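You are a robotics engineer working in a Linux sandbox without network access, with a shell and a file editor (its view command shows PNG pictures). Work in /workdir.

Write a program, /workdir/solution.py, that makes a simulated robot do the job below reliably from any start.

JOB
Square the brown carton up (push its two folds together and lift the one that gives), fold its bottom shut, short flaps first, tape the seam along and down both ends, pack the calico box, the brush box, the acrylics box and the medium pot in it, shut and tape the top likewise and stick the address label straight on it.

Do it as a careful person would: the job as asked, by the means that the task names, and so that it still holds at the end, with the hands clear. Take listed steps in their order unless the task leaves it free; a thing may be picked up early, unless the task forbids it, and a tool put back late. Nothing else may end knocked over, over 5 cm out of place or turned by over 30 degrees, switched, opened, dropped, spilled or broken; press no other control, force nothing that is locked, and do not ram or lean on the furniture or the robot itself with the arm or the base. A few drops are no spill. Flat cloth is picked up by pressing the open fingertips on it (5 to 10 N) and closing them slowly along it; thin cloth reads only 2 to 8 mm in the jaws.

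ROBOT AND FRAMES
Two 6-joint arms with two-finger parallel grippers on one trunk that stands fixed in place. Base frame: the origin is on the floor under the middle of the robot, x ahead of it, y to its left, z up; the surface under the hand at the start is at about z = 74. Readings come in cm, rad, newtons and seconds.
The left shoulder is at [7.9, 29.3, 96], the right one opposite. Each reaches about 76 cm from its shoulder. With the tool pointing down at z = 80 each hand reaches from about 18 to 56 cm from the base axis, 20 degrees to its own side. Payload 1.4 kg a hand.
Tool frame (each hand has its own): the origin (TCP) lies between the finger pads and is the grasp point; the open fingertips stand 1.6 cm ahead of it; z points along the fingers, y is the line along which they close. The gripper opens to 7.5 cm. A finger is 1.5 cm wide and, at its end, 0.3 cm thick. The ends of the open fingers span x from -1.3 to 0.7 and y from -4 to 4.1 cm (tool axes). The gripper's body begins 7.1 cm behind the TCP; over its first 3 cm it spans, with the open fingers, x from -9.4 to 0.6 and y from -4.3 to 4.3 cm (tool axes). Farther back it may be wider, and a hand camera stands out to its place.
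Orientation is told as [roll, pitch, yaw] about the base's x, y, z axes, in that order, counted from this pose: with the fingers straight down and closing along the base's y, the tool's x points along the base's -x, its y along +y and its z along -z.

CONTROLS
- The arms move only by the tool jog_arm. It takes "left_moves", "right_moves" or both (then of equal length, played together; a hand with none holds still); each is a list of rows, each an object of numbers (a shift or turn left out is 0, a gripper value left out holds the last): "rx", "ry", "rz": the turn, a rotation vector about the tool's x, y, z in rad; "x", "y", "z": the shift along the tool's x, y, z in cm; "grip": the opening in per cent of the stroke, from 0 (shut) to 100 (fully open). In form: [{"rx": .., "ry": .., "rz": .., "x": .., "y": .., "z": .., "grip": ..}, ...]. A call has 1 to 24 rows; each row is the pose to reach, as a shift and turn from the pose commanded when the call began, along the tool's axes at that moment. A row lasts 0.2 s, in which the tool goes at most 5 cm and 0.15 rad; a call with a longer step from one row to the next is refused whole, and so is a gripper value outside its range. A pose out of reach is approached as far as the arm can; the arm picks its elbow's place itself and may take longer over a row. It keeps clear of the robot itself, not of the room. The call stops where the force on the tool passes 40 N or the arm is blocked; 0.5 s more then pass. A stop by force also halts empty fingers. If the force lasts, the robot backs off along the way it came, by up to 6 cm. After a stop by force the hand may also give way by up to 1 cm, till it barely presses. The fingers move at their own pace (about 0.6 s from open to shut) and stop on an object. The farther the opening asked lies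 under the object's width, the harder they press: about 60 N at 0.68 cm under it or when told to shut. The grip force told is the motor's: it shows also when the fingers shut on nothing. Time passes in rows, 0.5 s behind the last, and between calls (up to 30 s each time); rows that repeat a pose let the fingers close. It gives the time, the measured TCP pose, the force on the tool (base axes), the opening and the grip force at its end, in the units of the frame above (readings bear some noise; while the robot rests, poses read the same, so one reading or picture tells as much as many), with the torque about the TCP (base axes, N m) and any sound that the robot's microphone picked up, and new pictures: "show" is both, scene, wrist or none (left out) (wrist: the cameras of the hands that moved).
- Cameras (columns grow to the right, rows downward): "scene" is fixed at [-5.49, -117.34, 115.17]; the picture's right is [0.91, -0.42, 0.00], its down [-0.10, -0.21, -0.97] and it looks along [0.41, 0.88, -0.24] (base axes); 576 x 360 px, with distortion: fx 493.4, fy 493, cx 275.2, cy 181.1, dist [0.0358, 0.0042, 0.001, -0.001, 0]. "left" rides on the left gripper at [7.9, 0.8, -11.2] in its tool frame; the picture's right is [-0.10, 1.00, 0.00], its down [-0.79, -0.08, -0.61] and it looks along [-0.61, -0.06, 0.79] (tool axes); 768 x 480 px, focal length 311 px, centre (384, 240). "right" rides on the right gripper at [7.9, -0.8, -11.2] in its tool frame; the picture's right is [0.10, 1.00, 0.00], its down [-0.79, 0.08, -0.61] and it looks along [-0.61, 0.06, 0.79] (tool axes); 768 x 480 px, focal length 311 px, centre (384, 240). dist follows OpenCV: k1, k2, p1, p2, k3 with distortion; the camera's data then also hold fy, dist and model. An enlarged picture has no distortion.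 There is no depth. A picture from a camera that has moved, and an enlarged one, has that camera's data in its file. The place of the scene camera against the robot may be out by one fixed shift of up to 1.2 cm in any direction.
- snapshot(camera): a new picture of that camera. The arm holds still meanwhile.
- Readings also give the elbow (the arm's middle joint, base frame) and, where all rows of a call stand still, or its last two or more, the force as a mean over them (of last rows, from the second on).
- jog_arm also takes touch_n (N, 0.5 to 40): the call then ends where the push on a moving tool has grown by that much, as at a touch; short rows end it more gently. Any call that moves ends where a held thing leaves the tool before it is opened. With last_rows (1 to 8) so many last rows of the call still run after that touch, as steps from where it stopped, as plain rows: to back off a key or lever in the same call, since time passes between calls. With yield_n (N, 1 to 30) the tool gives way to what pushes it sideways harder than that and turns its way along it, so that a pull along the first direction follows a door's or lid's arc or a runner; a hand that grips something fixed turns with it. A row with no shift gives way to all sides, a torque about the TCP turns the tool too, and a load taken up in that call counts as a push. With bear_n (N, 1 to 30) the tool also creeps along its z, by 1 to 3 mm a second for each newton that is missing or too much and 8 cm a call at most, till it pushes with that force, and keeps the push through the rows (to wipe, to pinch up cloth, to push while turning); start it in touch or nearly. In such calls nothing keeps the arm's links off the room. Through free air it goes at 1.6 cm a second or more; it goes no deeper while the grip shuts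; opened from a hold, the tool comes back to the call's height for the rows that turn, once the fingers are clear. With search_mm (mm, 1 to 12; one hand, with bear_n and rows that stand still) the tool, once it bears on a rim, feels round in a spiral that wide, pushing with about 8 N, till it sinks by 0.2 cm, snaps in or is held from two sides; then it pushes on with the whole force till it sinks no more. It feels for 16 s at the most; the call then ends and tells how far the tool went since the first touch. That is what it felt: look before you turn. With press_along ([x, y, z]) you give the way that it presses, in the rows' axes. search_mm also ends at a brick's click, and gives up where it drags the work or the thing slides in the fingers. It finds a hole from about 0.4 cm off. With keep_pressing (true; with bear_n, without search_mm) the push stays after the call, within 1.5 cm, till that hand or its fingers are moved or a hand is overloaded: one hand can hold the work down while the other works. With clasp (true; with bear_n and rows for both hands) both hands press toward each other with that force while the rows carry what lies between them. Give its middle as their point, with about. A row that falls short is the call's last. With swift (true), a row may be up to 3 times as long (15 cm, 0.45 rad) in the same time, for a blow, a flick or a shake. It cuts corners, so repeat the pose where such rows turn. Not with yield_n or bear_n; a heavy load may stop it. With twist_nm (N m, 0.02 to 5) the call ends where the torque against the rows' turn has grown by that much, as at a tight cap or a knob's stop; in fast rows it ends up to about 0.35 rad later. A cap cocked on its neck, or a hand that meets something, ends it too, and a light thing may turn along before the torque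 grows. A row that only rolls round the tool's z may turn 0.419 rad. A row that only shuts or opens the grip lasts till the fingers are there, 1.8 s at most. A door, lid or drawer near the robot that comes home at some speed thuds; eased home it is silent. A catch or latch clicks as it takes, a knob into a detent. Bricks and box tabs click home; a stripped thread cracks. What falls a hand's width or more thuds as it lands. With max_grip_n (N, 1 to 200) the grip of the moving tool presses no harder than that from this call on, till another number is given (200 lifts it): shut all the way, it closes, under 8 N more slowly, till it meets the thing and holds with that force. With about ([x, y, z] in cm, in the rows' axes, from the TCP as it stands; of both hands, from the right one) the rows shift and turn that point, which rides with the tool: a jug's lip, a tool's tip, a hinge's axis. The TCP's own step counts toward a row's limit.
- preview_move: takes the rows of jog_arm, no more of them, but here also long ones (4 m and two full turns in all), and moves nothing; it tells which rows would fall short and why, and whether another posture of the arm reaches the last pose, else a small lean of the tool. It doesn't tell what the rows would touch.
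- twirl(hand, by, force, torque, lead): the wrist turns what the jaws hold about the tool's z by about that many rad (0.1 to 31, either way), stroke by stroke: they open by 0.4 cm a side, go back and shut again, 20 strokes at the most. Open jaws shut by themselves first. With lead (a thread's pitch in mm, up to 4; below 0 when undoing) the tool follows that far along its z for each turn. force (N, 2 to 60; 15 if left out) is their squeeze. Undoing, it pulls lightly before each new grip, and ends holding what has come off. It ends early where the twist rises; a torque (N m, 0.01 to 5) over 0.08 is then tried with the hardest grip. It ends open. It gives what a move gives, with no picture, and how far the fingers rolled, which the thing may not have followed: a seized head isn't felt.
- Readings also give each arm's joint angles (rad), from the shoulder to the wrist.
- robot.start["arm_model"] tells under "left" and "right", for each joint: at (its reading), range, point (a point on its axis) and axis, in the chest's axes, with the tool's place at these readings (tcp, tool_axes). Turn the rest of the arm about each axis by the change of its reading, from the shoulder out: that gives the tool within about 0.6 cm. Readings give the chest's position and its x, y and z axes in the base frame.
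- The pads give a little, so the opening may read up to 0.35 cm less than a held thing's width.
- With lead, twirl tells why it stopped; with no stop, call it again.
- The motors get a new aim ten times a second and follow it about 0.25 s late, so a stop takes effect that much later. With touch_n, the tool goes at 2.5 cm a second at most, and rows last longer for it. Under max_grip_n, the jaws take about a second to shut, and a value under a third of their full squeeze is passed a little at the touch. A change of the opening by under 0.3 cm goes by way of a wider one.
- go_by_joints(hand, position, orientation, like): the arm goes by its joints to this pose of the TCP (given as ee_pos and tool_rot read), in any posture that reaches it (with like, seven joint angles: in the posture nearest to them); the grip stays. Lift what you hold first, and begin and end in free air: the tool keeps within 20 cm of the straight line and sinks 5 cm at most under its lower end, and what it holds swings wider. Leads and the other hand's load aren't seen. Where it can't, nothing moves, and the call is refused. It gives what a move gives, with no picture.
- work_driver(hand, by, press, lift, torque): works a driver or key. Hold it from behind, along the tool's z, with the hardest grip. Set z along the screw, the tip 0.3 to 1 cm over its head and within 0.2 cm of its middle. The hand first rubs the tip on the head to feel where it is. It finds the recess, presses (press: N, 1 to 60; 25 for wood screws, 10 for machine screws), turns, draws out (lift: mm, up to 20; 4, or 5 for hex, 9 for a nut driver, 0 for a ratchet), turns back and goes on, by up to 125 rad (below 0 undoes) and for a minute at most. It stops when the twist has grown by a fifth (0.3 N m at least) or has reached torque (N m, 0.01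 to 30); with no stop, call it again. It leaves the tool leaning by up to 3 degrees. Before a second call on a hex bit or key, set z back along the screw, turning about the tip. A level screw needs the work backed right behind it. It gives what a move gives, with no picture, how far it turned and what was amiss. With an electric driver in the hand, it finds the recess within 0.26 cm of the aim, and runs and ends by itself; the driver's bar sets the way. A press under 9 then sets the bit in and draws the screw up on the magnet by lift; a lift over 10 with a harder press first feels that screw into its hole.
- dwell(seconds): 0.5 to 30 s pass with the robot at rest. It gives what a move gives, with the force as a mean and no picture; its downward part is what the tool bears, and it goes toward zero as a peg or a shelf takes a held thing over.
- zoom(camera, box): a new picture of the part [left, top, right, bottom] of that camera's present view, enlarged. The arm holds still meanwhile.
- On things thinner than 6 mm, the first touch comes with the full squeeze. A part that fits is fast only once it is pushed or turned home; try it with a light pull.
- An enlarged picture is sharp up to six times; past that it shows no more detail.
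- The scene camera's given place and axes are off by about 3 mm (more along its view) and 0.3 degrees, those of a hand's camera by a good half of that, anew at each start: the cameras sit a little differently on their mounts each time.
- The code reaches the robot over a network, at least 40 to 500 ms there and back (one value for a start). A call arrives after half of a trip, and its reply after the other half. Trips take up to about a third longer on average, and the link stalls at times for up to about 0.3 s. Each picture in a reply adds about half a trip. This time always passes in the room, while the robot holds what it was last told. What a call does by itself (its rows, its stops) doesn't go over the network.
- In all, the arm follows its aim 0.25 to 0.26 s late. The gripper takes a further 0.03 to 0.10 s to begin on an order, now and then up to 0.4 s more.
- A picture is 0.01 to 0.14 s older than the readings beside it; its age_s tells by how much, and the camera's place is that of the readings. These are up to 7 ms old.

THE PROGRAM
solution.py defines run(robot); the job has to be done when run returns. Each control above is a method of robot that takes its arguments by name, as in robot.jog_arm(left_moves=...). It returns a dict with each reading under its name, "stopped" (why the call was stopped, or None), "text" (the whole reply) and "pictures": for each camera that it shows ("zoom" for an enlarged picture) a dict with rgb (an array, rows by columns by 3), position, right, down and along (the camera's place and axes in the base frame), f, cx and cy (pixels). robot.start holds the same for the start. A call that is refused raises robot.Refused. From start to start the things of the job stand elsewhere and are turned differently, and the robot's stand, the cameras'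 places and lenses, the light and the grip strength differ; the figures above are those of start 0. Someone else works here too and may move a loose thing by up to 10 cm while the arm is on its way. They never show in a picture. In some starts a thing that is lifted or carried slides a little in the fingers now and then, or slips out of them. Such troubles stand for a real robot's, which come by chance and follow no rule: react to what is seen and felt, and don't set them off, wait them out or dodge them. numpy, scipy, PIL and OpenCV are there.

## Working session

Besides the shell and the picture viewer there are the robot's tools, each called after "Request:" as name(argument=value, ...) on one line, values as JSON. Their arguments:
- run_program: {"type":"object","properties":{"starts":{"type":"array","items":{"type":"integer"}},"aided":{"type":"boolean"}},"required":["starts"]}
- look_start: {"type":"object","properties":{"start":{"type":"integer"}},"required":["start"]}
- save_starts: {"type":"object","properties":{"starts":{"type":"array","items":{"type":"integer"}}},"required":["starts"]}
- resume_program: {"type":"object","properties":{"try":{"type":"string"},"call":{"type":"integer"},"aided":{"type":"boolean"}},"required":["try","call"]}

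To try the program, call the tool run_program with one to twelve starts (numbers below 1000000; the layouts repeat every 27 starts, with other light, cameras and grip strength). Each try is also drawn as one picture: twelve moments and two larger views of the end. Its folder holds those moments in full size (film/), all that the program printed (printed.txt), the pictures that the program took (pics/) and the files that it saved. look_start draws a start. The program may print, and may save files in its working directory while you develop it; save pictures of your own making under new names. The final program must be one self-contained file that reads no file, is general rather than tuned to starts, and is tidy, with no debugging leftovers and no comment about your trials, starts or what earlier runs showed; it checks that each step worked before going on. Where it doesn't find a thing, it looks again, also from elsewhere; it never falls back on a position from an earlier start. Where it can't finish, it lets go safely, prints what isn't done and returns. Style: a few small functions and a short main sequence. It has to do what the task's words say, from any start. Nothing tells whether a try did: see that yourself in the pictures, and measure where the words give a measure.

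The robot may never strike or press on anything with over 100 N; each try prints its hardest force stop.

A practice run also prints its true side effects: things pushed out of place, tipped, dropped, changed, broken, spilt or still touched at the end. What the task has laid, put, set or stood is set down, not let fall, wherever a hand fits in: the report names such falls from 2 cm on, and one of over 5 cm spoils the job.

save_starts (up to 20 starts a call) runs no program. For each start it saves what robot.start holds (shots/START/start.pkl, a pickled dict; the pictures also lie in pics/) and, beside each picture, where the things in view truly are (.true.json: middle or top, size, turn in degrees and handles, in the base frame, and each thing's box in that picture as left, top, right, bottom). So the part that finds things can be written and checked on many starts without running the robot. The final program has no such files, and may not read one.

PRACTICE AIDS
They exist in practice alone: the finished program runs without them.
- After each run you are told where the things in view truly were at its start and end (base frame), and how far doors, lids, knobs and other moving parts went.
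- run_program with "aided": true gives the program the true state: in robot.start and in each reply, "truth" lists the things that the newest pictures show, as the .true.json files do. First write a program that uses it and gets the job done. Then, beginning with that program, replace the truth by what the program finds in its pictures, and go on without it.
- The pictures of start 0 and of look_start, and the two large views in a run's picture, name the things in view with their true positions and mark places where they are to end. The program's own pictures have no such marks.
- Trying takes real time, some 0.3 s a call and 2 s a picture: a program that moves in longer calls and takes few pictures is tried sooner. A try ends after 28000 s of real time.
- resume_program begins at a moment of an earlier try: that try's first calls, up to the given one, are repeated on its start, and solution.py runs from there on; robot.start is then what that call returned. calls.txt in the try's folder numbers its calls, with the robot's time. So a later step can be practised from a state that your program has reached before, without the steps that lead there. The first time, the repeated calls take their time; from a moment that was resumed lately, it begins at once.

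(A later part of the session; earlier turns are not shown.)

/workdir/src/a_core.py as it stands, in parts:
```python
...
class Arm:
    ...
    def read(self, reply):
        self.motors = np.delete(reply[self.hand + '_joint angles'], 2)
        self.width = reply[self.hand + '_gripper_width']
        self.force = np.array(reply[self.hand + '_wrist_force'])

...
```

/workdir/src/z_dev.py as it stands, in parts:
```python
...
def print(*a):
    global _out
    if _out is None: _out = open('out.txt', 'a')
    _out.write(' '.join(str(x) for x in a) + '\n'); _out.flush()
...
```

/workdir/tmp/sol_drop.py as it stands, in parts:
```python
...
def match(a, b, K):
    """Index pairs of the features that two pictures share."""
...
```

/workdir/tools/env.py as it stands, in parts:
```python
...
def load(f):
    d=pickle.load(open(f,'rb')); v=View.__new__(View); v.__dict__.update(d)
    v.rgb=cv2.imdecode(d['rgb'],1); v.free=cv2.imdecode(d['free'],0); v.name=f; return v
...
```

View /workdir/tmp/m.png

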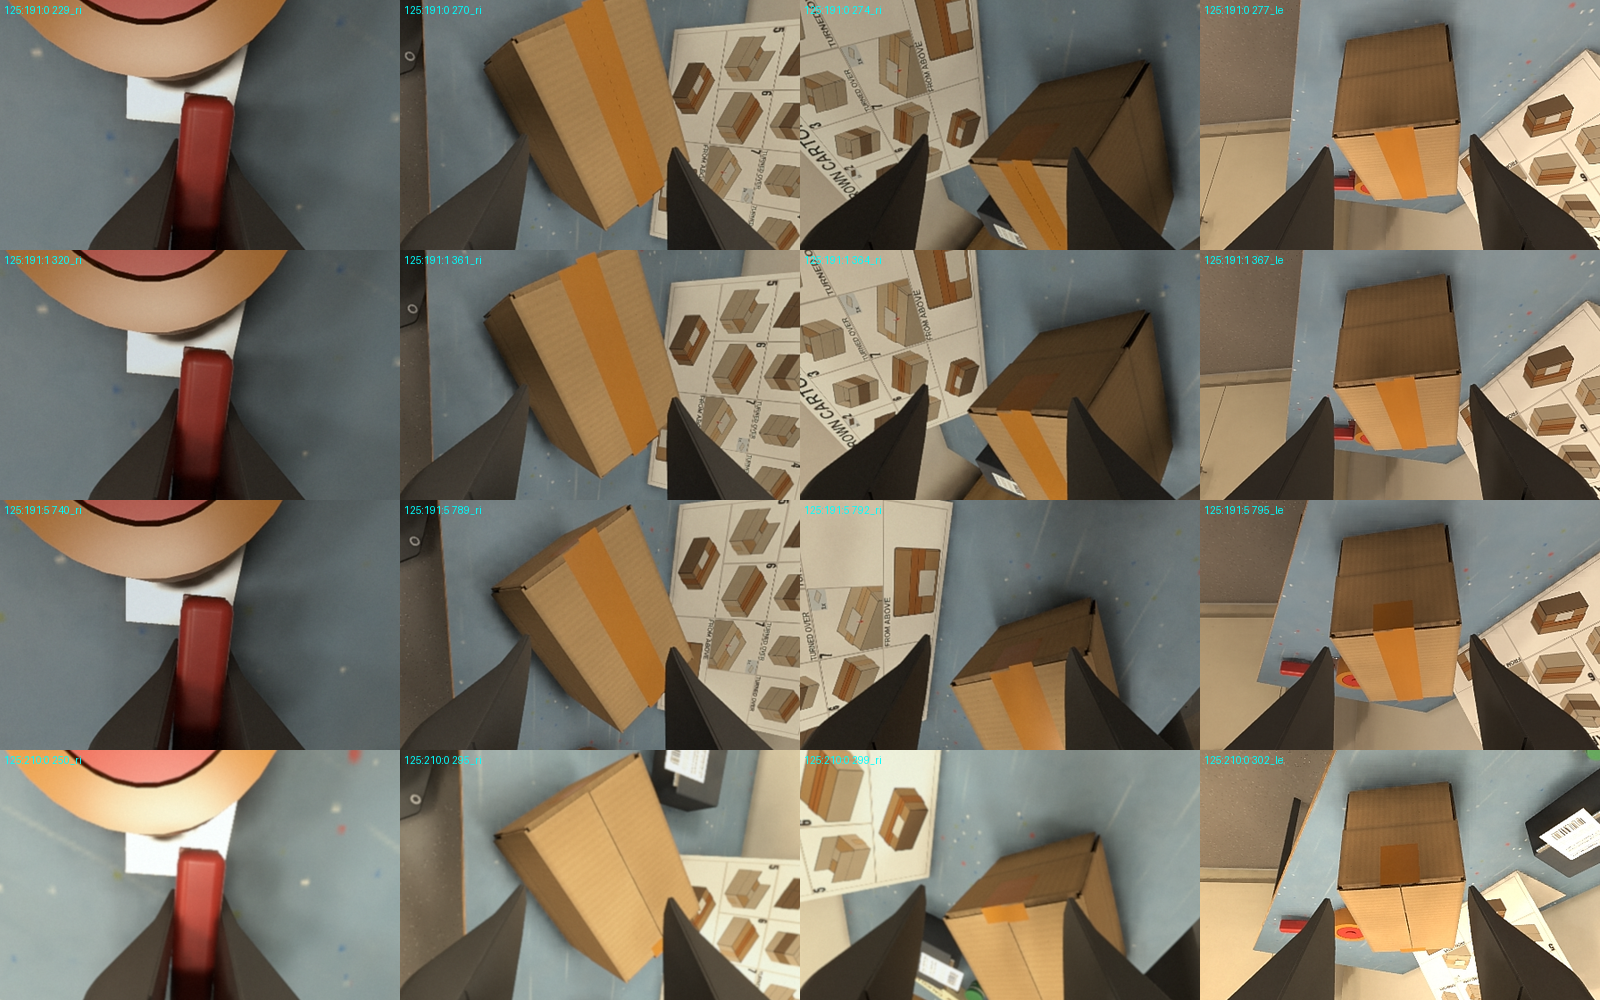

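```bash
cd /workdir && python3 - <<'P'
import glob,re
for f in sorted(glob.glob('runs/11[4-9]_start*/out.txt')+glob.glob('runs/12*_start*/out.txt')):
    raw=open(f).read().split('\n'); L=[]; h=''
    for l in raw:
        m=re.match(r'\s+\[\d+\] !! heard: ([a-z, ]*)$',l)
        if m: h+='<'+''.join(w[0] for w in m[1].split(', '))+'>'; continue
        L.append((l,h)); h=''
    top=False; s=int(f.split('start')[1].split('/')[0])
    for i,(l,h) in enumerate(L):
        if 'checkpoint pack' in l or 'stand3' in l or 'fold3' in l: top=True
        if re.match(r'\[\d+\] 1\d\.\d,2\.4,2\.0 ',l):
            o=[]
            for x,hh in L[i-1:i+9]:
                m=re.match(r'\[\d+\] ([^,]*),([^,]*),(\S*) r d(\S+) F',x)
                if not m: continue
                d=[float(v) for v in m[4].split(',')]; o.append(f'{float(m[1])+d[0]:.1f},{float(m[2])+d[2]:.1f}'+('*' if '-7' in m[3] or '-5' in m[3] else '')+hh)
                if m[3].startswith('10.0'): break
            tp=next((x for x,_ in L[i:i+70] if x.startswith('tape ')),'tape 0')
            print(f[5:8],s,'T' if top else 'B',' '.join(o),'| min',min(int(v) for v in tp.split()[1].split(',')[:12]))
P
```

```text
114 113 B 13.1,-1.2* 13.1,2.2 9.3,1.6 9.3,2.6 9.4,1.2 9.2,1.1*<r> 6.5,1.1*<rr> | min 40
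114 113 T 13.1,-1.3*<r> 12.7,3.1 9.2,2.3 9.2,1.1 8.7,1.1*<r> 5.6,1.0*<r> | min 52
114 114 B 12.9,-1.2*<rr> 12.6,2.1 9.1,1.9 9.1,2.1 9.6,1.3 9.3,1.1*<r> 5.5,1.0*<rr> | min 54
114 114 T 13.1,-1.2* 12.6,2.2 9.0,2.1 0.2,2.0 9.8,1.6 9.2,1.5*<r> 5.5,1.4*<rr> | min 54
114 117 B 13.5,-1.1* 13.4,2.1 9.7,1.4 9.4,1.4 9.3,2.6 9.7,1.4 9.3,1.3*<r> 6.9,1.4*<rr> | min 1
114 117 B 12.9,-1.1* 12.9,2.1 9.4,1.6 9.2,1.8 9.6,1.0<r> 9.6,1.2* 6.2,1.1*<r> | min 49
114 117 T 13.3,-1.0* 13.4,2.3 9.4,1.6 9.0,1.9 9.8,2.8 9.9,2.4 9.9,0.9 9.8,1.1* 7.5,1.1* | min 10
114 117 T 13.7,-1.2* 13.4,2.2 9.7,1.4 9.5,1.5 9.6,2.4 9.5,0.8 9.6,1.0* 7.6,1.1* | min 8
114 117 T 13.4,-1.0* 13.2,2.2 9.5,1.5 9.3,1.6 9.3,2.6 9.5,1.0 9.5,1.1* 7.7,1.2* | min 6
114 118 B 13.1,-1.2* 13.0,2.0 9.2,1.6 8.9,1.8 9.8,2.4 9.7,1.2 9.2,1.1*<r> 6.3,1.1*<rr> | min 53
114 118 T 12.8,-1.2* 12.4,2.0 9.3,1.6 8.9,1.7 9.8,2.7 9.7,1.1 9.3,1.0*<r> 6.3,1.0*<rr> | min 51
114 119 B 12.8,-0.9* 12.5,1.6 9.3,1.7 9.1,2.2 9.5,1.3 9.3,1.2*<r> 6.3,1.0*<rr> | min 55
114 119 T 12.7,-1.2* 12.3,2.0 9.4,1.8 8.9,1.6 9.6,2.6 9.8,1.2 9.7,1.2*<r> 6.6,1.3*<r> | min 21
114 121 B 13.2,-1.1*<r> 14.1,2.6 10.6,1.7 9.8,2.2 10.1,0.9 12.7,-2.5*<r> 12.2,-5.1* | min 0
114 121 B 13.2,-1.3*<rr> 14.3,2.5 10.6,1.8 9.9,2.0 10.5,1.1 12.7,-2.7* 12.1,-5.2*<s> | min 1
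114 121 B 12.8,-1.0* 13.8,2.4 10.2,1.9 10.0,1.9 10.0,0.9 10.2,0.9*<r> 8.2,1.1*<r> | min 0
114 121 B 12.5,-1.0* 13.5,2.5 10.1,1.8 9.8,2.1 10.1,1.0 12.8,-3.0* 12.0,-5.4*<s> | min 0
114 121 B 13.0,-1.2* 13.9,2.4 10.4,1.9 9.8,1.9 9.9,0.8 12.7,-3.1*<r> 12.2,-5.5*<r> | min 1
114 121 B 12.1,-1.2* 12.8,2.5 10.0,1.7 9.9,2.1 10.0,0.9<r> 1.2,0.9* 8.1,0.8*<r> | min 0
114 122 B 13.0,-1.3*<rr> 12.8,2.2 9.1,1.7 9.1,2.5 9.1,0.9 8.6,0.8*<r> 6.5,0.9*<rr> | min 50
114 122 T 13.2,-1.3* 12.6,2.0 9.4,1.5 9.1,1.8 9.5,2.5 10.0,1.1 0.8,1.1*<r> 6.6,1.2*<r> | min 33
114 123 B 13.2,-1.3*<rr> 12.8,2.1 9.7,1.7 9.4,1.6 9.3,2.6 9.4,1.3 8.9,1.3*<r> 6.4,1.3*<rr> | min 52
114 123 T 12.9,-1.3* 12.5,2.2 9.2,1.7 9.1,1.9 9.5,2.4 9.7,1.2 9.4,1.1*<r> 6.8,1.2*<rr> | min 29
114 124 B 12.5,-1.1* 12.2,1.9 9.5,1.8 9.1,1.7 9.6,2.2 10.0,1.3 0.7,1.4*<r> 6.3,1.3*<r> | min 58
114 124 T 12.5,-1.1* 12.4,1.0 10.2,1.3 9.0,1.3 8.6,1.9 9.8,2.0 10.2,1.0 10.2,1.2* 7.6,1.1* | min 13
114 128 B 12.7,-1.0* 12.8,2.0 9.3,1.5 9.2,2.3 9.1,1.2 8.7,1.2*<r> 6.3,1.1*<rr> | min 0
114 129 B 12.9,-1.3*<r> 12.2,2.2 9.0,2.0 9.4,2.2 9.5,1.4 9.2,1.3*<r> 5.5,1.1*<rr> | min 43
114 129 T 13.1,-1.3* 12.1,2.2 8.9,2.0 9.2,2.1 9.2,1.1 8.8,1.2* 5.9,1.2* | min 14
114 129 T 12.8,-1.0* 11.8,2.1 9.2,1.9 9.1,1.1 8.6,1.1* 6.0,1.1* | min 7
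114 129 T 13.5,-1.1* 12.6,2.1 8.8,1.9 9.6,2.2 9.3,1.2 8.7,1.1*<r> 5.5,1.2*<rr> | min 52
114 130 B 13.3,-1.2* 12.9,1.8 9.6,1.6 9.3,1.8 9.4,1.1 9.1,0.9*<r> 6.5,1.0*<rr> | min 53
114 130 T 12.8,-1.3* 12.2,2.0 9.4,1.4 9.2,1.7 0.3,2.5 9.5,0.9 9.7,0.9*<r> 6.6,0.8*<rr> | min 45
116 121 B 13.4,-1.2*<r> 12.9,2.4 8.2,2.1 8.8,1.8 8.3,1.3<r> 7.8,1.2*<r> 5.6,1.2*<r> | min 55
117 121 B 14.1,-1.1*<r> 13.9,2.6 8.4,2.1 8.6,1.9 8.5,0.9<r> 7.8,0.8*<r> 5.4,0.9*<r> | min 45
118 132 B 13.4,-1.1* 13.3,2.0 8.8,1.8 8.5,1.8 8.9,1.1 8.6,1.1*<r> 6.3,1.1*<r> | min 48
118 132 T 12.8,-1.1* 12.3,2.1 8.5,1.5 8.2,2.0 8.8,2.6 9.2,1.2 8.6,1.1*<r> 6.9,1.0*<r> | min 55
118 133 B 12.9,-1.2* 12.8,1.9 8.7,1.7 8.4,1.6 8.6,2.6 8.9,1.2 8.5,1.1*<r> 6.1,1.0*<r> | min 58
118 133 T 13.8,-1.0* 13.6,2.1 8.9,1.5 8.7,1.9 8.9,1.2 8.6,1.1*<r> 6.7,1.1*<r> | min 56
118 135 B 13.0,-1.2*<rr> 12.8,2.1 8.7,1.5 8.4,2.4 8.7,0.9<r> 8.2,1.0* 6.4,1.1*<r> | min 57
118 136 B 12.8,-1.0* 12.7,2.0 8.4,1.5 8.5,2.3 8.5,1.1 8.1,1.2*<r> 6.7,1.2*<r> | min 53
118 136 T 13.1,-0.9* 12.6,2.2 8.4,1.5 8.2,2.2 9.1,2.3 9.0,1.0 8.8,1.2*<r> 6.6,0.9*<r> | min 53
118 137 B 13.4,-1.2* 13.4,2.2 9.0,1.5 8.8,1.9 8.7,0.8 8.5,0.7*<r> 7.0,0.7*<r> | min 52
118 137 T 13.5,-1.0* 13.5,2.2 8.9,1.2 8.7,1.9 9.2,0.9 9.0,0.9*<sr> 6.7,1.1*<rr> | min 54
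118 137 T 13.5,-1.3* 13.6,2.2 9.2,1.4 8.8,1.5 8.8,2.5 9.1,0.5 9.3,0.8*<r> 6.9,0.9*<rr> | min 50
118 138 B 12.9,-1.2* 12.8,2.0 9.2,1.7 8.7,2.0 8.8,1.2<r> 8.8,1.2*<r> 6.8,1.2*<rr> | min 55
118 138 T 12.7,-1.2*<r> 12.7,2.0 8.5,1.8<r> 8.7,1.7 8.4,1.5* 7.0,1.5*<rr> | min 53
118 142 B 12.8,-1.0* 12.5,2.2 8.9,1.7 8.5,1.7 8.3,2.5 8.9,2.3 9.2,1.6 8.8,1.5*<r> 6.3,1.4*<r> | min 56
118 142 T 12.7,-1.0* 12.5,2.7 8.8,1.7 8.5,1.6 8.5,2.8 8.8,2.9 9.4,1.6 8.9,1.5*<r> 6.4,1.4*<rr> | min 50
118 144 B 12.9,-1.3* 13.2,2.0 8.6,1.6 8.3,2.2 8.9,2.2 9.2,1.4 8.8,1.3*<r> 7.0,1.4*<rr> | min 56
118 148 B 12.9,-1.1* 12.8,2.1 8.7,1.6 8.4,1.9 8.8,1.4 8.7,1.3*<r> 6.5,1.2*<r> | min 49
118 148 T 12.9,-1.0* 13.0,2.3 9.2,1.6 8.4,2.2 8.8,1.5 8.8,1.3*<r> 6.9,1.4*<r> | min 48
118 151 B 12.7,-1.2*<r> 12.7,2.2 8.6,1.9 8.8,1.3 8.7,1.3*<r> 6.0,1.2*<r> | min 53
118 151 T 12.9,-1.2* 12.9,1.4 8.7,1.3 8.3,1.3 8.6,2.5 9.2,1.2 9.0,1.3*<r> 7.2,1.3*<rr> | min 50
118 156 B 13.2,-1.2* 12.9,2.0 8.8,1.7 8.5,1.9 8.7,1.3 8.7,1.1*<r> 6.7,1.2*<r> | min 57
118 156 T 12.5,-1.2* 12.1,1.9 8.5,1.5 8.3,1.9 8.9,2.5 9.1,1.3 8.7,1.1*<r> 6.9,1.0*<r> | min 56
124 183 B 12.6,-0.9*<r> 12.2,1.7 9.2,1.8 8.6,1.8 8.8,1.8 8.5,1.7* 6.2,1.6* | min 24
```

```bash
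cd /workdir && python3 - <<'P'
import pickle
log=pickle.load(open('runs/124_start183/log.pkl','rb'))
for n,k,r in log:
    if 208<=n<=222:
        print(n,[ {a:b for a,b in t.items() if a not in('box',)} for t in r.get('truth',[]) if 'tape' in t['name']], {a:b for a,b in r.items() if 'sound' in a or 'heard' in a})
P
./lg 118:133 205 250 110 | grep -A14 -- '-9.6,'; grep -n "checkpoint fold" runs/114_start117/out.txt runs/114_start129/out.txt runs/114_start124/out.txt runs/124_start183/out.txt; ls; ls notes* 2>/dev/null
```

```text
208 [{'name': 'red tape gun', 'centre': [58.8, -25.3, 99.9], 'size': [30.7, 12.5, 5.8], 'yaw': -5.0, 'tilt': 93, 'foot_top_z': [84.0, 115.8], 'handles': [[56.6, -24.1, 109.1]]}] {}
209 [{'name': 'red tape gun', 'centre': [58.8, -25.3, 100.2], 'size': [30.7, 12.5, 5.8], 'yaw': -5.0, 'tilt': 93, 'foot_top_z': [84.2, 116.1], 'handles': [[56.6, -24.1, 109.3]]}] {}
210 [{'name': 'red tape gun', 'centre': [58.7, -25.3, 103.4], 'size': [30.7, 12.5, 5.8], 'yaw': -5.0, 'tilt': 93, 'foot_top_z': [87.4, 119.3], 'handles': [[56.6, -24.1, 112.5]]}] {'heard': 'rip'}
211 [{'name': 'red tape gun', 'centre': [58.7, -25.3, 104.7], 'size': [30.7, 12.5, 5.8], 'yaw': -5.0, 'tilt': 93, 'foot_top_z': [88.7, 120.6], 'handles': [[56.5, -24.1, 113.8]]}] {'heard': 'rip'}
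212 [{'name': 'red tape gun', 'centre': [59.1, -25.7, 106.9], 'size': [30.7, 12.5, 5.8], 'yaw': 27.0, 'tilt': 94, 'foot_top_z': [91.3, 122.6], 'handles': [[57.2, -24.9, 116.2]]}] {}
213 [{'name': 'red tape gun', 'centre': [57.3, -23.4, 107.0], 'size': [30.7, 12.5, 5.8], 'yaw': 45.0, 'tilt': 94, 'foot_top_z': [91.5, 122.5], 'handles': [[55.5, -22.7, 116.3]]}] {}
214 [{'name': 'red tape gun', 'centre': [57.1, -23.2, 106.9], 'size': [30.7, 12.5, 5.8], 'yaw': 54.0, 'tilt': 94, 'foot_top_z': [91.4, 122.5], 'handles': [[55.4, -22.5, 116.3]]}] {}
215 [{'name': 'red tape gun', 'centre': [57.4, -23.2, 107.0], 'size': [30.7, 12.5, 5.8], 'yaw': 38.0, 'tilt': 96, 'foot_top_z': [91.4, 122.7], 'handles': [[55.4, -22.6, 116.3]]}] {}
216 [{'name': 'red tape gun', 'centre': [56.9, -23.4, 106.7], 'size': [30.7, 12.5, 5.8], 'yaw': 46.0, 'tilt': 94, 'foot_top_z': [91.2, 122.3], 'handles': [[55.2, -22.8, 116.1]]}] {}
217 [{'name': 'red tape gun', 'centre': [53.0, -19.8, 107.4], 'size': [30.7, 12.5, 5.8], 'yaw': -23.0, 'tilt': 94, 'foot_top_z': [91.0, 123.9], 'handles': [[49.9, -17.9, 116.2]]}] {}
218 [{'name': 'red tape gun', 'centre': [52.9, -19.7, 107.5], 'size': [30.7, 12.5, 5.8], 'yaw': -23.0, 'tilt': 94, 'foot_top_z': [91.0, 123.9], 'handles': [[49.7, -17.8, 116.2]]}] {}
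219 [{'name': 'red tape gun', 'centre': [52.4, -19.3, 107.4], 'size': [30.7, 12.5, 5.8], 'yaw': -22.0, 'tilt': 94, 'foot_top_z': [91.0, 123.9], 'handles': [[49.3, -17.4, 116.2]]}] {}
220 [{'name': 'red tape gun', 'centre': [52.4, -19.1, 107.5], 'size': [30.7, 12.5, 5.8], 'yaw': -21.0, 'tilt': 94, 'foot_top_z': [91.0, 123.9], 'handles': [[49.3, -17.3, 116.3]]}] {}
221 [{'name': 'red tape gun', 'centre': [44.1, -12.0, 107.4], 'size': [30.7, 12.5, 5.8], 'yaw': -33.0, 'tilt': 93, 'foot_top_z': [90.8, 124.1], 'handles': [[39.4, -8.7, 115.0]]}] {'heard': 'snap'}
222 [{'name': 'red tape gun', 'centre': [37.8, -6.0, 106.5], 'size': [30.7, 12.5, 5.8], 'yaw': -37.0, 'tilt': 92, 'foot_top_z': [90.7, 122.3], 'handles': [[31.9, -1.6, 112.5]]}] {}
runs/114_start117/out.txt:49:== checkpoint fold1 at call 144, 407 s, real 379
runs/114_start117/out.txt:287:== checkpoint fold3 at call 629, 1511 s, real 1441
runs/114_start129/out.txt:56:== checkpoint fold1 at call 173, 483 s, real 443
runs/114_start129/out.txt:186:== checkpoint fold3 at call 459, 1154 s, real 1043
runs/114_start124/out.txt:42:== checkpoint fold1 at call 126, 360 s, real 352
runs/114_start124/out.txt:189:== checkpoint fold3 at call 436, 1047 s, real 965
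runs/124_start183/out.txt:66:== checkpoint fold1 at call 192, 478 s, real 523
__pycache__
bak
dryall
drysum
exp
final
go
lg
mk
ms
pics
pm
runs
shots
show
solution.py
src
start0
tmp
tools
```

```bash
cd /workdir; ./lg 118:133 150 290 110 | grep -A16 -e ' -9.6,'; ls exp | tr '\n' ' '; ls runs/124_start183/v | grep jpg | tr '\n' ' ' | tail -c 400
```

```text
[181] -9.6,1.1,42.0,-0.8,-7.5 r d.6,-.1,0 F-0,0,-8 | C.1,.0 y0
[182] -9.9,1.1,42.0,-0.8,-7.5 r d.8,-.1,0 F-2,-1,-6 | C.1,.0 y0
[183] -13.5,1.1,47.0 r d.4,-.5,-.7 F-2,-2,3 | C.1,.0 y0
[185] brace l d-.6,-1.1,-.3 F-2,1,-11 | C.1,.0 y0
[186] -13.8,-2.0,47.0,0.0,0.0 r d.3,-.3,-.6 F-1,-1,1 | C.1,.0 y0
[187] -14.0,-1.6,47.0,0.0,0.0 r d.3,-.4,-.7 F-1,-1,0 | C.1,.0 y0
[188] -12.5,-2.2,47.0 r d-.9,.4,-.3 F1,0,-0 | C.1,.0 y0
[189] -13.4,-1.7,47.0,6.0,0.0 r d.1,-.3,-.6 F5,-1,1 | C.1,.0 y0 <rip>
[190] -13.4,-1.3,47.0,6.0,0.0 r d.3,-.5,-.8 F4,-1,1 | C.1,.0 y0
[191] -13.1,-5.6,47.0,6.0,0.0 r d.0,-.2,-.1 F7,2,-1 | C.1,.0 y0 <rip>
[193] -15.5,-5.0,28.0 r d-.2,-.9,-1.5 F-1,-1,1 | C.1,.0 y0 <snap>
[196] 24.0,4.0,10.0 r d1.1,-.7,-.5 F-1,1,-0 | C.3,.1 y-0 W91 F 90 90 ? 90
[205] find carton  s0.86 46.0,-15.3,-46.0,90.6 99,91,107,93 err .2,-.1,-.4,-.7 91 F 90 90 90 90
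tape 59,58,58,78,79,79,82,78,71,67,63,62,10,9,44,41,43
== checkpoint bottom at call 211, 550 s, real 944
[215] clasp l d.2,.8,.1 F7,-1,1 r d0,-.2,.0 F-7,0,-0 | C-.2,.1 y-1 W91 F 90 90 90 90
[216] down l d-.2,.2,-.3 F8,-0,1 r d-.4,-.2,.0 F-7,1,-1 | C-.7,.1 y-2 t179  W91
blk.py common.py drop.py e1.py e10.py e11.py e12.py e13.py e14.py e15.py e16.py e17.py e18.py e19.py e2.py e20.py e21.py e22.py e23.py e24.py e25.py e26.py e27.py e28.py e29.py e3.py e30.py e31.py e32.py e33.py e34.py e35.py e36.py e37.py e38.py e39.py e4.py e40.py e41.py e42.py e5.py e6.py e7.py e8.py e9.py f1.py f2.py fallen.py fold.py fr.py go.py lib0.py m1.py m2.py refold.py t.py w1.py w1d.py w2.py _mishap_s.jpg 324_fcar.jpg 326_fcar.jpg 332_end.jpg 332_endl.jpg 332_fcar.jpg 344_fcar.jpg 346_ftap.jpg 348_fcar.jpg 358_fcar.jpg 359_mishap_s.jpg 367_fcar.jpg 369_fcar.jpg 375_end.jpg 375_endl.jpg 375_fcar.jpg 377_ftap.jpg 379_fcar.jpg 389_fcar.jpg 390_mishap_s.jpg 398_fcar.jpg 400_fcar.jpg 406_end.jpg 406_endl.jpg 406_fcar.jpg 418_fcar.jpg 420_ftap.jpg 422_fcar.jpg 432_fcar.jpg 433_mishap_s.jpg 
```

```bash
cd /workdir && cat > tools/corner.py <<'P'
import glob,re,pickle,sys,numpy as np
from scipy.optimize import least_squares
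from scipy.spatial.transform import Rotation as Ro
for f in sorted(sum([glob.glob(f'runs/{a}_start*/out.txt') for a in sys.argv[1:]],[])):
    try: log={n:r for n,k,r in pickle.load(open(f.replace('out.txt','log.pkl'),'rb'))}
    except Exception: continue
    L=open(f).read().split('\n'); top=False; s=int(f.split('start')[1].split('/')[0])
    for i,l in enumerate(L):
        if 'checkpoint pack' in l or 'stand3' in l or 'fold3' in l: top=True
        if re.match(r'\[\d+\] 1\d\.\d,2\.\d,2\.0 ',l):
            n=int(l[1:l.index(']')]); N=lambda x:int(x[1:x.index(']')])
            first=[N(x) for x in L[i-14:i] if re.match(r'\[\d+\] 1\d\.\d,-[2-6]\.\d,5\.0,-5',x)]
            down=[N(x) for x in L[i:i+16] if re.match(r'\[\d+\] \S*,-0?\.3,-7\.0 ',x)]
            if not first or not down: continue
            o=[]
            for k in (first[0],first[-1],n-1,down[0]-1,down[0],down[0]+1):
                T={t['name']:t for t in log[k].get('truth',[])}
                try: g=T['red tape gun']; p,q=(np.array(T[f'brown carton {w} wall']['centre']) for w in('left','right'))
                except KeyError: o.append('?'); continue
                x=(q-p)*[1,1,0]; x/=np.linalg.norm(x); x*=np.sign(x[0]); C=np.c_[x,np.cross([0,0,1],x),[0,0,1]]
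                c=(np.array(g['centre'])-(p+q)/2)@C; h=(np.array(g['handles'][0])-g['centre'])@C
                R0=(Ro.from_euler('x',90,degrees=True)*Ro.from_euler('z',-87,degrees=True))
                def res(v):
                    R=(Ro.from_rotvec(v)*R0).as_matrix(); W=C@R; y=np.radians(g['yaw'])
                    return np.r_[(R@[-9.4,-1.7,0]-h)/.05,(np.degrees(np.arccos(R[2,2]))-g['tilt'])/.3,(W[1,0]*np.cos(y)-W[0,0]*np.sin(y))/.002,v[2]/.06]
                v=least_squares(res,[0,0,0]).x; R=(Ro.from_rotvec(v)*R0).as_matrix(); r=c+R@[14.15,-5.05,-.15]
                o.append(f"{r[0]:4.1f},{r[1]:4.1f},{r[2]-4.9:4.1f} r{g['tilt']-90:+d}"+(f" t{np.degrees(np.arctan2(R[0,0],-R[2,0])):.0f}" if k==down[0] else ''))
            ok=any('rip' in log[k].get('heard','') for k in range(down[0]-3,down[0]+2) if k>n)
            print(f[5:8],f'{s:3d}','T' if top else 'B','ok  ' if ok else 'FAIL',' | '.join(o[:1]+o[2:]))
P
python3 tools/corner.py 111 114 118 124 | sort -k4,4 -s
```

```text
111  82 B FAIL 12.5,-0.2,-6.1 r-1 | 12.6, 0.2,-1.3 r+0 |  9.9, 0.9, 1.2 r+1 |  9.9, 0.9, 1.2 r+1 t0 |  7.3, 0.4, 1.2 r+0
111  82 B FAIL 12.7, 0.7,-6.4 r+2 | 12.7, 1.5,-1.2 r+3 |  9.8, 1.3, 1.3 r+3 |  9.8, 1.3, 1.3 r+3 t1 |  6.7, 1.3, 1.2 r+3
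111  84 T FAIL ? | ? | ? | ? | ?
114 117 T FAIL ? | ? | ? | ? | ?
114 117 T FAIL ? | ? | ? | ? | ?
114 117 T FAIL ? | ? | ? | ? | ?
114 121 B FAIL 12.7, 1.5,-5.3 r+1 | 12.6, 0.4,-0.8 r+0 | 11.3, 1.1, 1.6 r+1 | 12.5,-1.1,-2.3 r-4 t0 | 12.5,-1.7,-5.2 r-4
114 121 B FAIL 12.7, 0.8,-5.5 r+0 | 12.5, 0.8,-0.8 r+0 | 10.7, 1.3, 1.3 r+1 | 12.6,-1.9,-2.7 r-5 t1 | 12.6,-1.6,-5.3 r-4
114 124 T FAIL ? | ? | ? | ? | ?
114 129 T FAIL ? | ? | ? | ? | ?
114 129 T FAIL ? | ? | ? | ? | ?
124 183 B FAIL 12.6, 1.4,-6.6 r+3 | 12.5, 1.3,-1.1 r+3 |  9.3, 3.0, 1.6 r+6 |  8.8, 1.8, 1.3 r+4 t0 |  6.5, 2.0, 1.3 r+4
111 104 B ok   12.6, 1.6,-5.3 r+5 | 12.5, 1.7,-0.6 r+5 |  9.8, 1.4, 1.4 r+5 |  9.5, 1.3, 1.3 r+5 t0 |  6.8, 1.3, 1.4 r+5
111 104 T ok   ? | ? | ? | ? | ?
111 107 B ok   12.7, 0.1,-5.2 r+0 | 12.7,-0.3,-0.7 r-1 | 10.0, 0.0, 1.4 r+0 |  9.8, 0.2, 1.2 r+0 t0 |  7.0, 0.0, 1.2 r+0
111 107 T ok   ? | ? | ? | ? | ?
111  81 B ok   12.5, 0.2,-5.2 r+0 | 12.5,-0.2,-0.7 r-1 | 10.0, 0.5, 1.4 r+0 |  9.6,-0.0, 1.2 r-1 t-1 |  7.0, 0.3, 1.2 r+0
111  81 T ok   ? | ? | ? | ? | ?
111  83 B ok   12.6, 1.0,-5.4 r+3 | 12.5, 0.6,-0.9 r+3 |  9.9, 1.3, 1.5 r+4 |  9.9, 1.3, 1.3 r+4 t0 |  6.6, 1.2, 1.4 r+4
111  83 T ok   ? | ? | ? | ? | ?
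111  84 B ok   12.7,-0.0,-5.7 r+0 | 12.7,-0.0,-1.0 r+0 | 10.3, 0.5, 1.5 r+1 |  9.8,-0.1, 1.2 r+0 t-0 |  7.1, 0.3, 1.2 r+1
111  84 T ok   ? | ? | ? | ? | ?
111  84 T ok   ? | ? | ? | ? | ?
111  85 B ok   12.7,-0.1,-5.7 r+0 | 12.7, 0.1,-0.9 r+0 | 10.2, 0.5, 1.4 r+1 |  9.8, 0.1, 1.2 r+0 t0 |  7.0,-0.1, 1.2 r+0
111  85 T ok   ? | ? | ? | ? | ?
111  85 T ok   ? | ? | ? | ? | ?
111  88 B ok   12.7,-0.3,-5.7 r+0 | 12.8,-0.1,-1.1 r+0 |  9.9, 0.2, 1.4 r+1 |  9.5,-0.2, 1.2 r+0 t-0 |  6.7,-0.4, 1.2 r+0
111  89 B ok   12.7,-0.3,-5.2 r+0 | 12.7,-0.4,-1.1 r+0 |  9.9, 0.2, 1.6 r+1 |  9.9,-0.4, 1.1 r+0 t0 |  6.9,-0.4, 1.2 r+0
111  89 T ok   ? | ? | ? | ? | ?
111  93 B ok   12.6,-0.3,-5.3 r+0 | 12.7,-0.8,-1.1 r-1 | 10.1, 0.1, 1.4 r+1 |  9.9,-0.2, 1.2 r+0 t-0 |  7.1,-0.4, 1.2 r+0
111  93 T ok   ? | ? | ? | ? | ?
111  98 B ok   12.6,-0.0,-5.5 r-1 | 12.6,-0.4,-1.4 r-1 |  9.9, 0.7, 1.4 r+1 |  9.5, 0.3, 1.2 r+0 t-0 |  6.6, 0.1, 1.2 r+0
111  99 B ok   12.7,-0.1,-5.8 r+0 | 12.8,-0.2,-1.5 r+0 |  9.8, 0.2, 1.4 r+1 |  9.6,-0.4, 1.2 r+0 t0 |  6.7,-0.3, 1.2 r+0
111  99 B ok   12.8,-0.3,-6.0 r+0 | 12.6,-0.4,-1.5 r+0 | 10.0, 0.1, 1.2 r+1 | 10.0,-0.3, 1.2 r+0 t0 |  6.5,-0.1, 1.2 r+0
111  99 B ok   12.6,-0.2,-5.6 r+0 | 12.6,-0.2,-1.0 r+0 | 10.1, 0.0, 1.3 r+0 | 10.0,-0.0, 1.3 r+0 t0 |  6.7,-0.1, 1.3 r+0
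111  99 B ok   12.6,-0.2,-5.5 r+0 | 12.7,-0.2,-1.0 r+0 | 10.0, 0.1, 1.3 r+1 | 10.0, 0.1, 1.3 r+1 t-0 |  6.4, 0.1, 1.2 r+1
111  99 B ok   12.6,-0.3,-5.9 r+0 | 12.6,-0.2,-1.0 r+0 | 10.1, 0.3, 1.3 r+1 | 10.0, 0.3, 1.2 r+1 t0 |  6.6,-0.1, 1.2 r+0
111  99 B ok   12.6, 0.0,-5.2 r+0 | 12.6,-0.1,-0.7 r+0 | 10.2, 0.3, 1.3 r+1 | 10.0,-0.3, 1.3 r+0 t1 |  6.3,-0.2, 1.3 r+0
114 113 B ok   12.6,-0.3,-5.5 r+0 | 12.6,-0.4,-0.9 r+0 | 10.0, 0.3, 1.4 r+1 |  9.6,-0.5, 1.2 r+0 t-0 |  6.8,-0.3, 1.2 r+0
114 113 T ok   ? | ? | ? | ? | ?
114 114 B ok   12.7,-0.2,-5.0 r+0 | 12.7,-0.6,-0.8 r-1 | 10.2,-0.1, 1.4 r+0 |  9.7,-0.4, 1.2 r-1 t-1 |  6.0,-0.8, 1.3 r-1
114 114 T ok   ? | ? | ? | ? | ?
114 117 B ok   12.7,-0.8,-5.9 r-1 | 12.5,-1.0,-1.2 r-1 | 10.1, 0.1, 1.5 r+1 | 10.0,-0.2, 1.2 r+0 t-1 |  7.1,-0.5, 1.2 r+0
114 117 B ok   12.6,-0.6,-5.5 r-1 | 12.7,-0.7,-0.9 r-1 |  9.9, 0.1, 1.3 r+0 | 10.1,-0.3, 1.2 r+0 t0 |  6.7,-0.2, 1.2 r+0
114 118 B ok   12.7, 0.2,-5.5 r+0 | 12.8,-0.1,-1.0 r+0 |  9.9, 0.5, 1.6 r+1 |  9.4, 0.3, 1.2 r+1 t-1 |  6.6, 0.3, 1.2 r+1
114 118 T ok   ? | ? | ? | ? | ?
114 119 B ok   12.4,-0.3,-5.6 r+0 | 12.6,-0.4,-0.7 r+0 | 10.2, 0.1, 1.4 r+1 | 10.0,-0.0, 1.3 r+1 t-0 |  7.0,-0.2, 1.2 r+1
114 119 T ok   ? | ? | ? | ? | ?
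114 121 B ok   12.6, 0.4,-5.4 r+0 | 12.5,-0.0,-0.5 r+0 | 10.9, 0.5, 1.4 r+1 | 12.5,-1.8,-2.0 r-4 t1 | 12.8,-2.3,-4.7 r-4
114 121 B ok   12.4, 0.8,-5.2 r+0 | 12.5, 0.8,-0.6 r+0 | 10.6, 1.1, 1.2 r+1 | 10.8, 1.0, 1.2 r+1 t1 |  8.0, 1.1, 1.3 r+1
114 121 B ok   12.7, 1.8,-5.0 r+3 | 12.6, 1.1,-0.5 r+2 | 10.6, 1.7, 1.5 r+3 | 12.7,-1.3,-2.5 r-3 t1 | 12.7,-1.2,-5.2 r-2
114 121 B ok   12.5, 0.8,-5.4 r+0 | 12.6, 0.9,-0.9 r+0 | 10.6, 1.2, 1.3 r+1 | 10.8, 1.3, 1.3 r+1 t1 |  8.0, 1.3, 1.3 r+2
114 122 B ok   12.5, 0.3,-5.1 r+0 | 12.6,-0.0,-0.8 r+0 |  9.8, 0.4, 1.5 r+1 |  9.2, 0.0, 1.2 r+0 t0 |  6.6, 0.1, 1.2 r+0
114 122 T ok   ? | ? | ? | ? | ?
114 123 B ok   12.7,-0.4,-5.4 r-1 | 12.7,-0.4,-1.2 r-1 |  9.8, 0.1, 1.5 r+0 |  9.5,-0.1, 1.2 r+0 t-0 |  6.5,-0.1, 1.2 r+0
114 123 T ok   ? | ? | ? | ? | ?
114 124 B ok   12.7,-0.3,-5.3 r+0 | 12.7,-0.2,-1.1 r+0 | 10.4,-0.1, 1.4 r+1 | 10.3, 0.2, 1.3 r+1 t-0 |  6.7,-0.3, 1.2 r+0
114 128 B ok   12.6, 0.0,-5.3 r+0 | 12.6,-0.0,-0.9 r+0 |  9.8, 0.6, 1.4 r+1 |  9.3,-0.3, 1.2 r+0 t0 |  6.9,-0.1, 1.2 r+0
114 129 B ok   12.6, 0.0,-5.5 r+0 | 12.6,-0.4,-1.3 r-1 | 10.1, 0.5, 1.4 r+1 |  9.6, 0.2, 1.2 r+0 t0 |  6.1,-0.1, 1.2 r+0
114 129 T ok   ? | ? | ? | ? | ?
114 130 B ok   12.4, 0.5,-5.1 r+2 | 12.7, 0.4,-0.8 r+2 |  9.8, 1.0, 1.4 r+3 |  9.5, 0.4, 1.3 r+2 t-1 |  6.8, 0.8, 1.3 r+3
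114 130 T ok   ? | ? | ? | ? | ?
118 132 B ok   12.5, 0.0,-5.3 r+0 | 12.6,-0.5,-0.9 r-1 |  9.2, 0.5, 1.5 r+1 |  9.1,-0.1, 1.2 r+0 t-0 |  6.5,-0.1, 1.2 r+0
118 132 T ok   ? | ? | ? | ? | ?
118 133 B ok   12.7, 0.0,-5.4 r+0 | 12.7, 0.2,-1.0 r+0 |  9.4, 0.6, 1.5 r+1 |  9.1, 0.2, 1.2 r+0 t0 |  6.7, 0.1, 1.2 r+0
118 133 T ok   ? | ? | ? | ? | ?
118 135 B ok   12.7, 0.1,-5.3 r+0 | 12.6,-0.0,-1.0 r+0 |  9.3, 0.3, 1.2 r+0 |  8.8, 0.2, 1.2 r+0 t-1 |  6.7, 0.1, 1.2 r+0
118 136 B ok   12.8,-0.3,-5.8 r+0 | 12.5,-0.2,-0.8 r+0 |  9.2,-0.1, 1.5 r+1 |  8.6,-0.1, 1.3 r+1 t-0 |  6.8, 0.0, 1.2 r+1
118 136 T ok   ? | ? | ? | ? | ?
118 137 B ok   12.7,-0.2,-5.0 r+0 | 12.6,-0.3,-0.5 r+0 |  9.2,-0.0, 1.4 r+0 |  9.0,-0.1, 1.2 r+1 t-0 |  6.9, 0.1, 1.2 r+1
118 137 T ok   ? | ? | ? | ? | ?
118 137 T ok   ? | ? | ? | ? | ?
118 138 B ok   12.7, 0.5,-5.6 r+0 | 12.5, 0.4,-1.1 r+0 |  9.2, 1.1, 1.3 r+1 |  9.2, 1.2, 1.3 r+1 t-0 |  6.9, 0.7, 1.2 r+1
118 138 T ok   ? | ? | ? | ? | ?
118 142 B ok   12.6, 0.0,-5.7 r+0 | 12.6, 0.1,-1.2 r+0 |  9.8, 0.3, 1.5 r+1 |  9.2, 0.1, 1.2 r+0 t-1 |  6.7,-0.0, 1.2 r+0
118 142 T ok   ? | ? | ? | ? | ?
118 144 B ok   12.7, 0.1,-5.8 r+0 | 12.7,-0.1,-1.3 r+0 |  9.7, 0.7, 1.4 r+1 |  9.5, 0.4, 1.2 r+0 t-0 |  7.2, 0.3, 1.2 r+0
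118 148 B ok   12.5,-0.2,-5.7 r+0 | 12.7, 0.0,-1.0 r+0 |  9.2, 0.4, 1.4 r+1 |  9.0,-0.1, 1.2 r+0 t-0 |  6.7,-0.2, 1.2 r+0
118 148 T ok   ? | ? | ? | ? | ?
118 151 B ok   12.7,-0.8,-5.7 r-1 | 12.7,-0.7,-1.2 r-1 |  9.4,-0.1, 1.5 r+0 |  9.3,-0.2, 1.2 r+0 t0 |  6.5,-0.4, 1.2 r+0
118 151 T ok   ? | ? | ? | ? | ?
118 156 B ok   12.9, 0.1,-5.4 r+0 | 12.7,-0.2,-1.1 r+0 |  9.2, 0.7, 1.5 r+1 |  8.9, 0.6, 1.2 r+1 t0 |  6.7, 0.3, 1.2 r+1
118 156 T ok   ? | ? | ? | ? | ?
```

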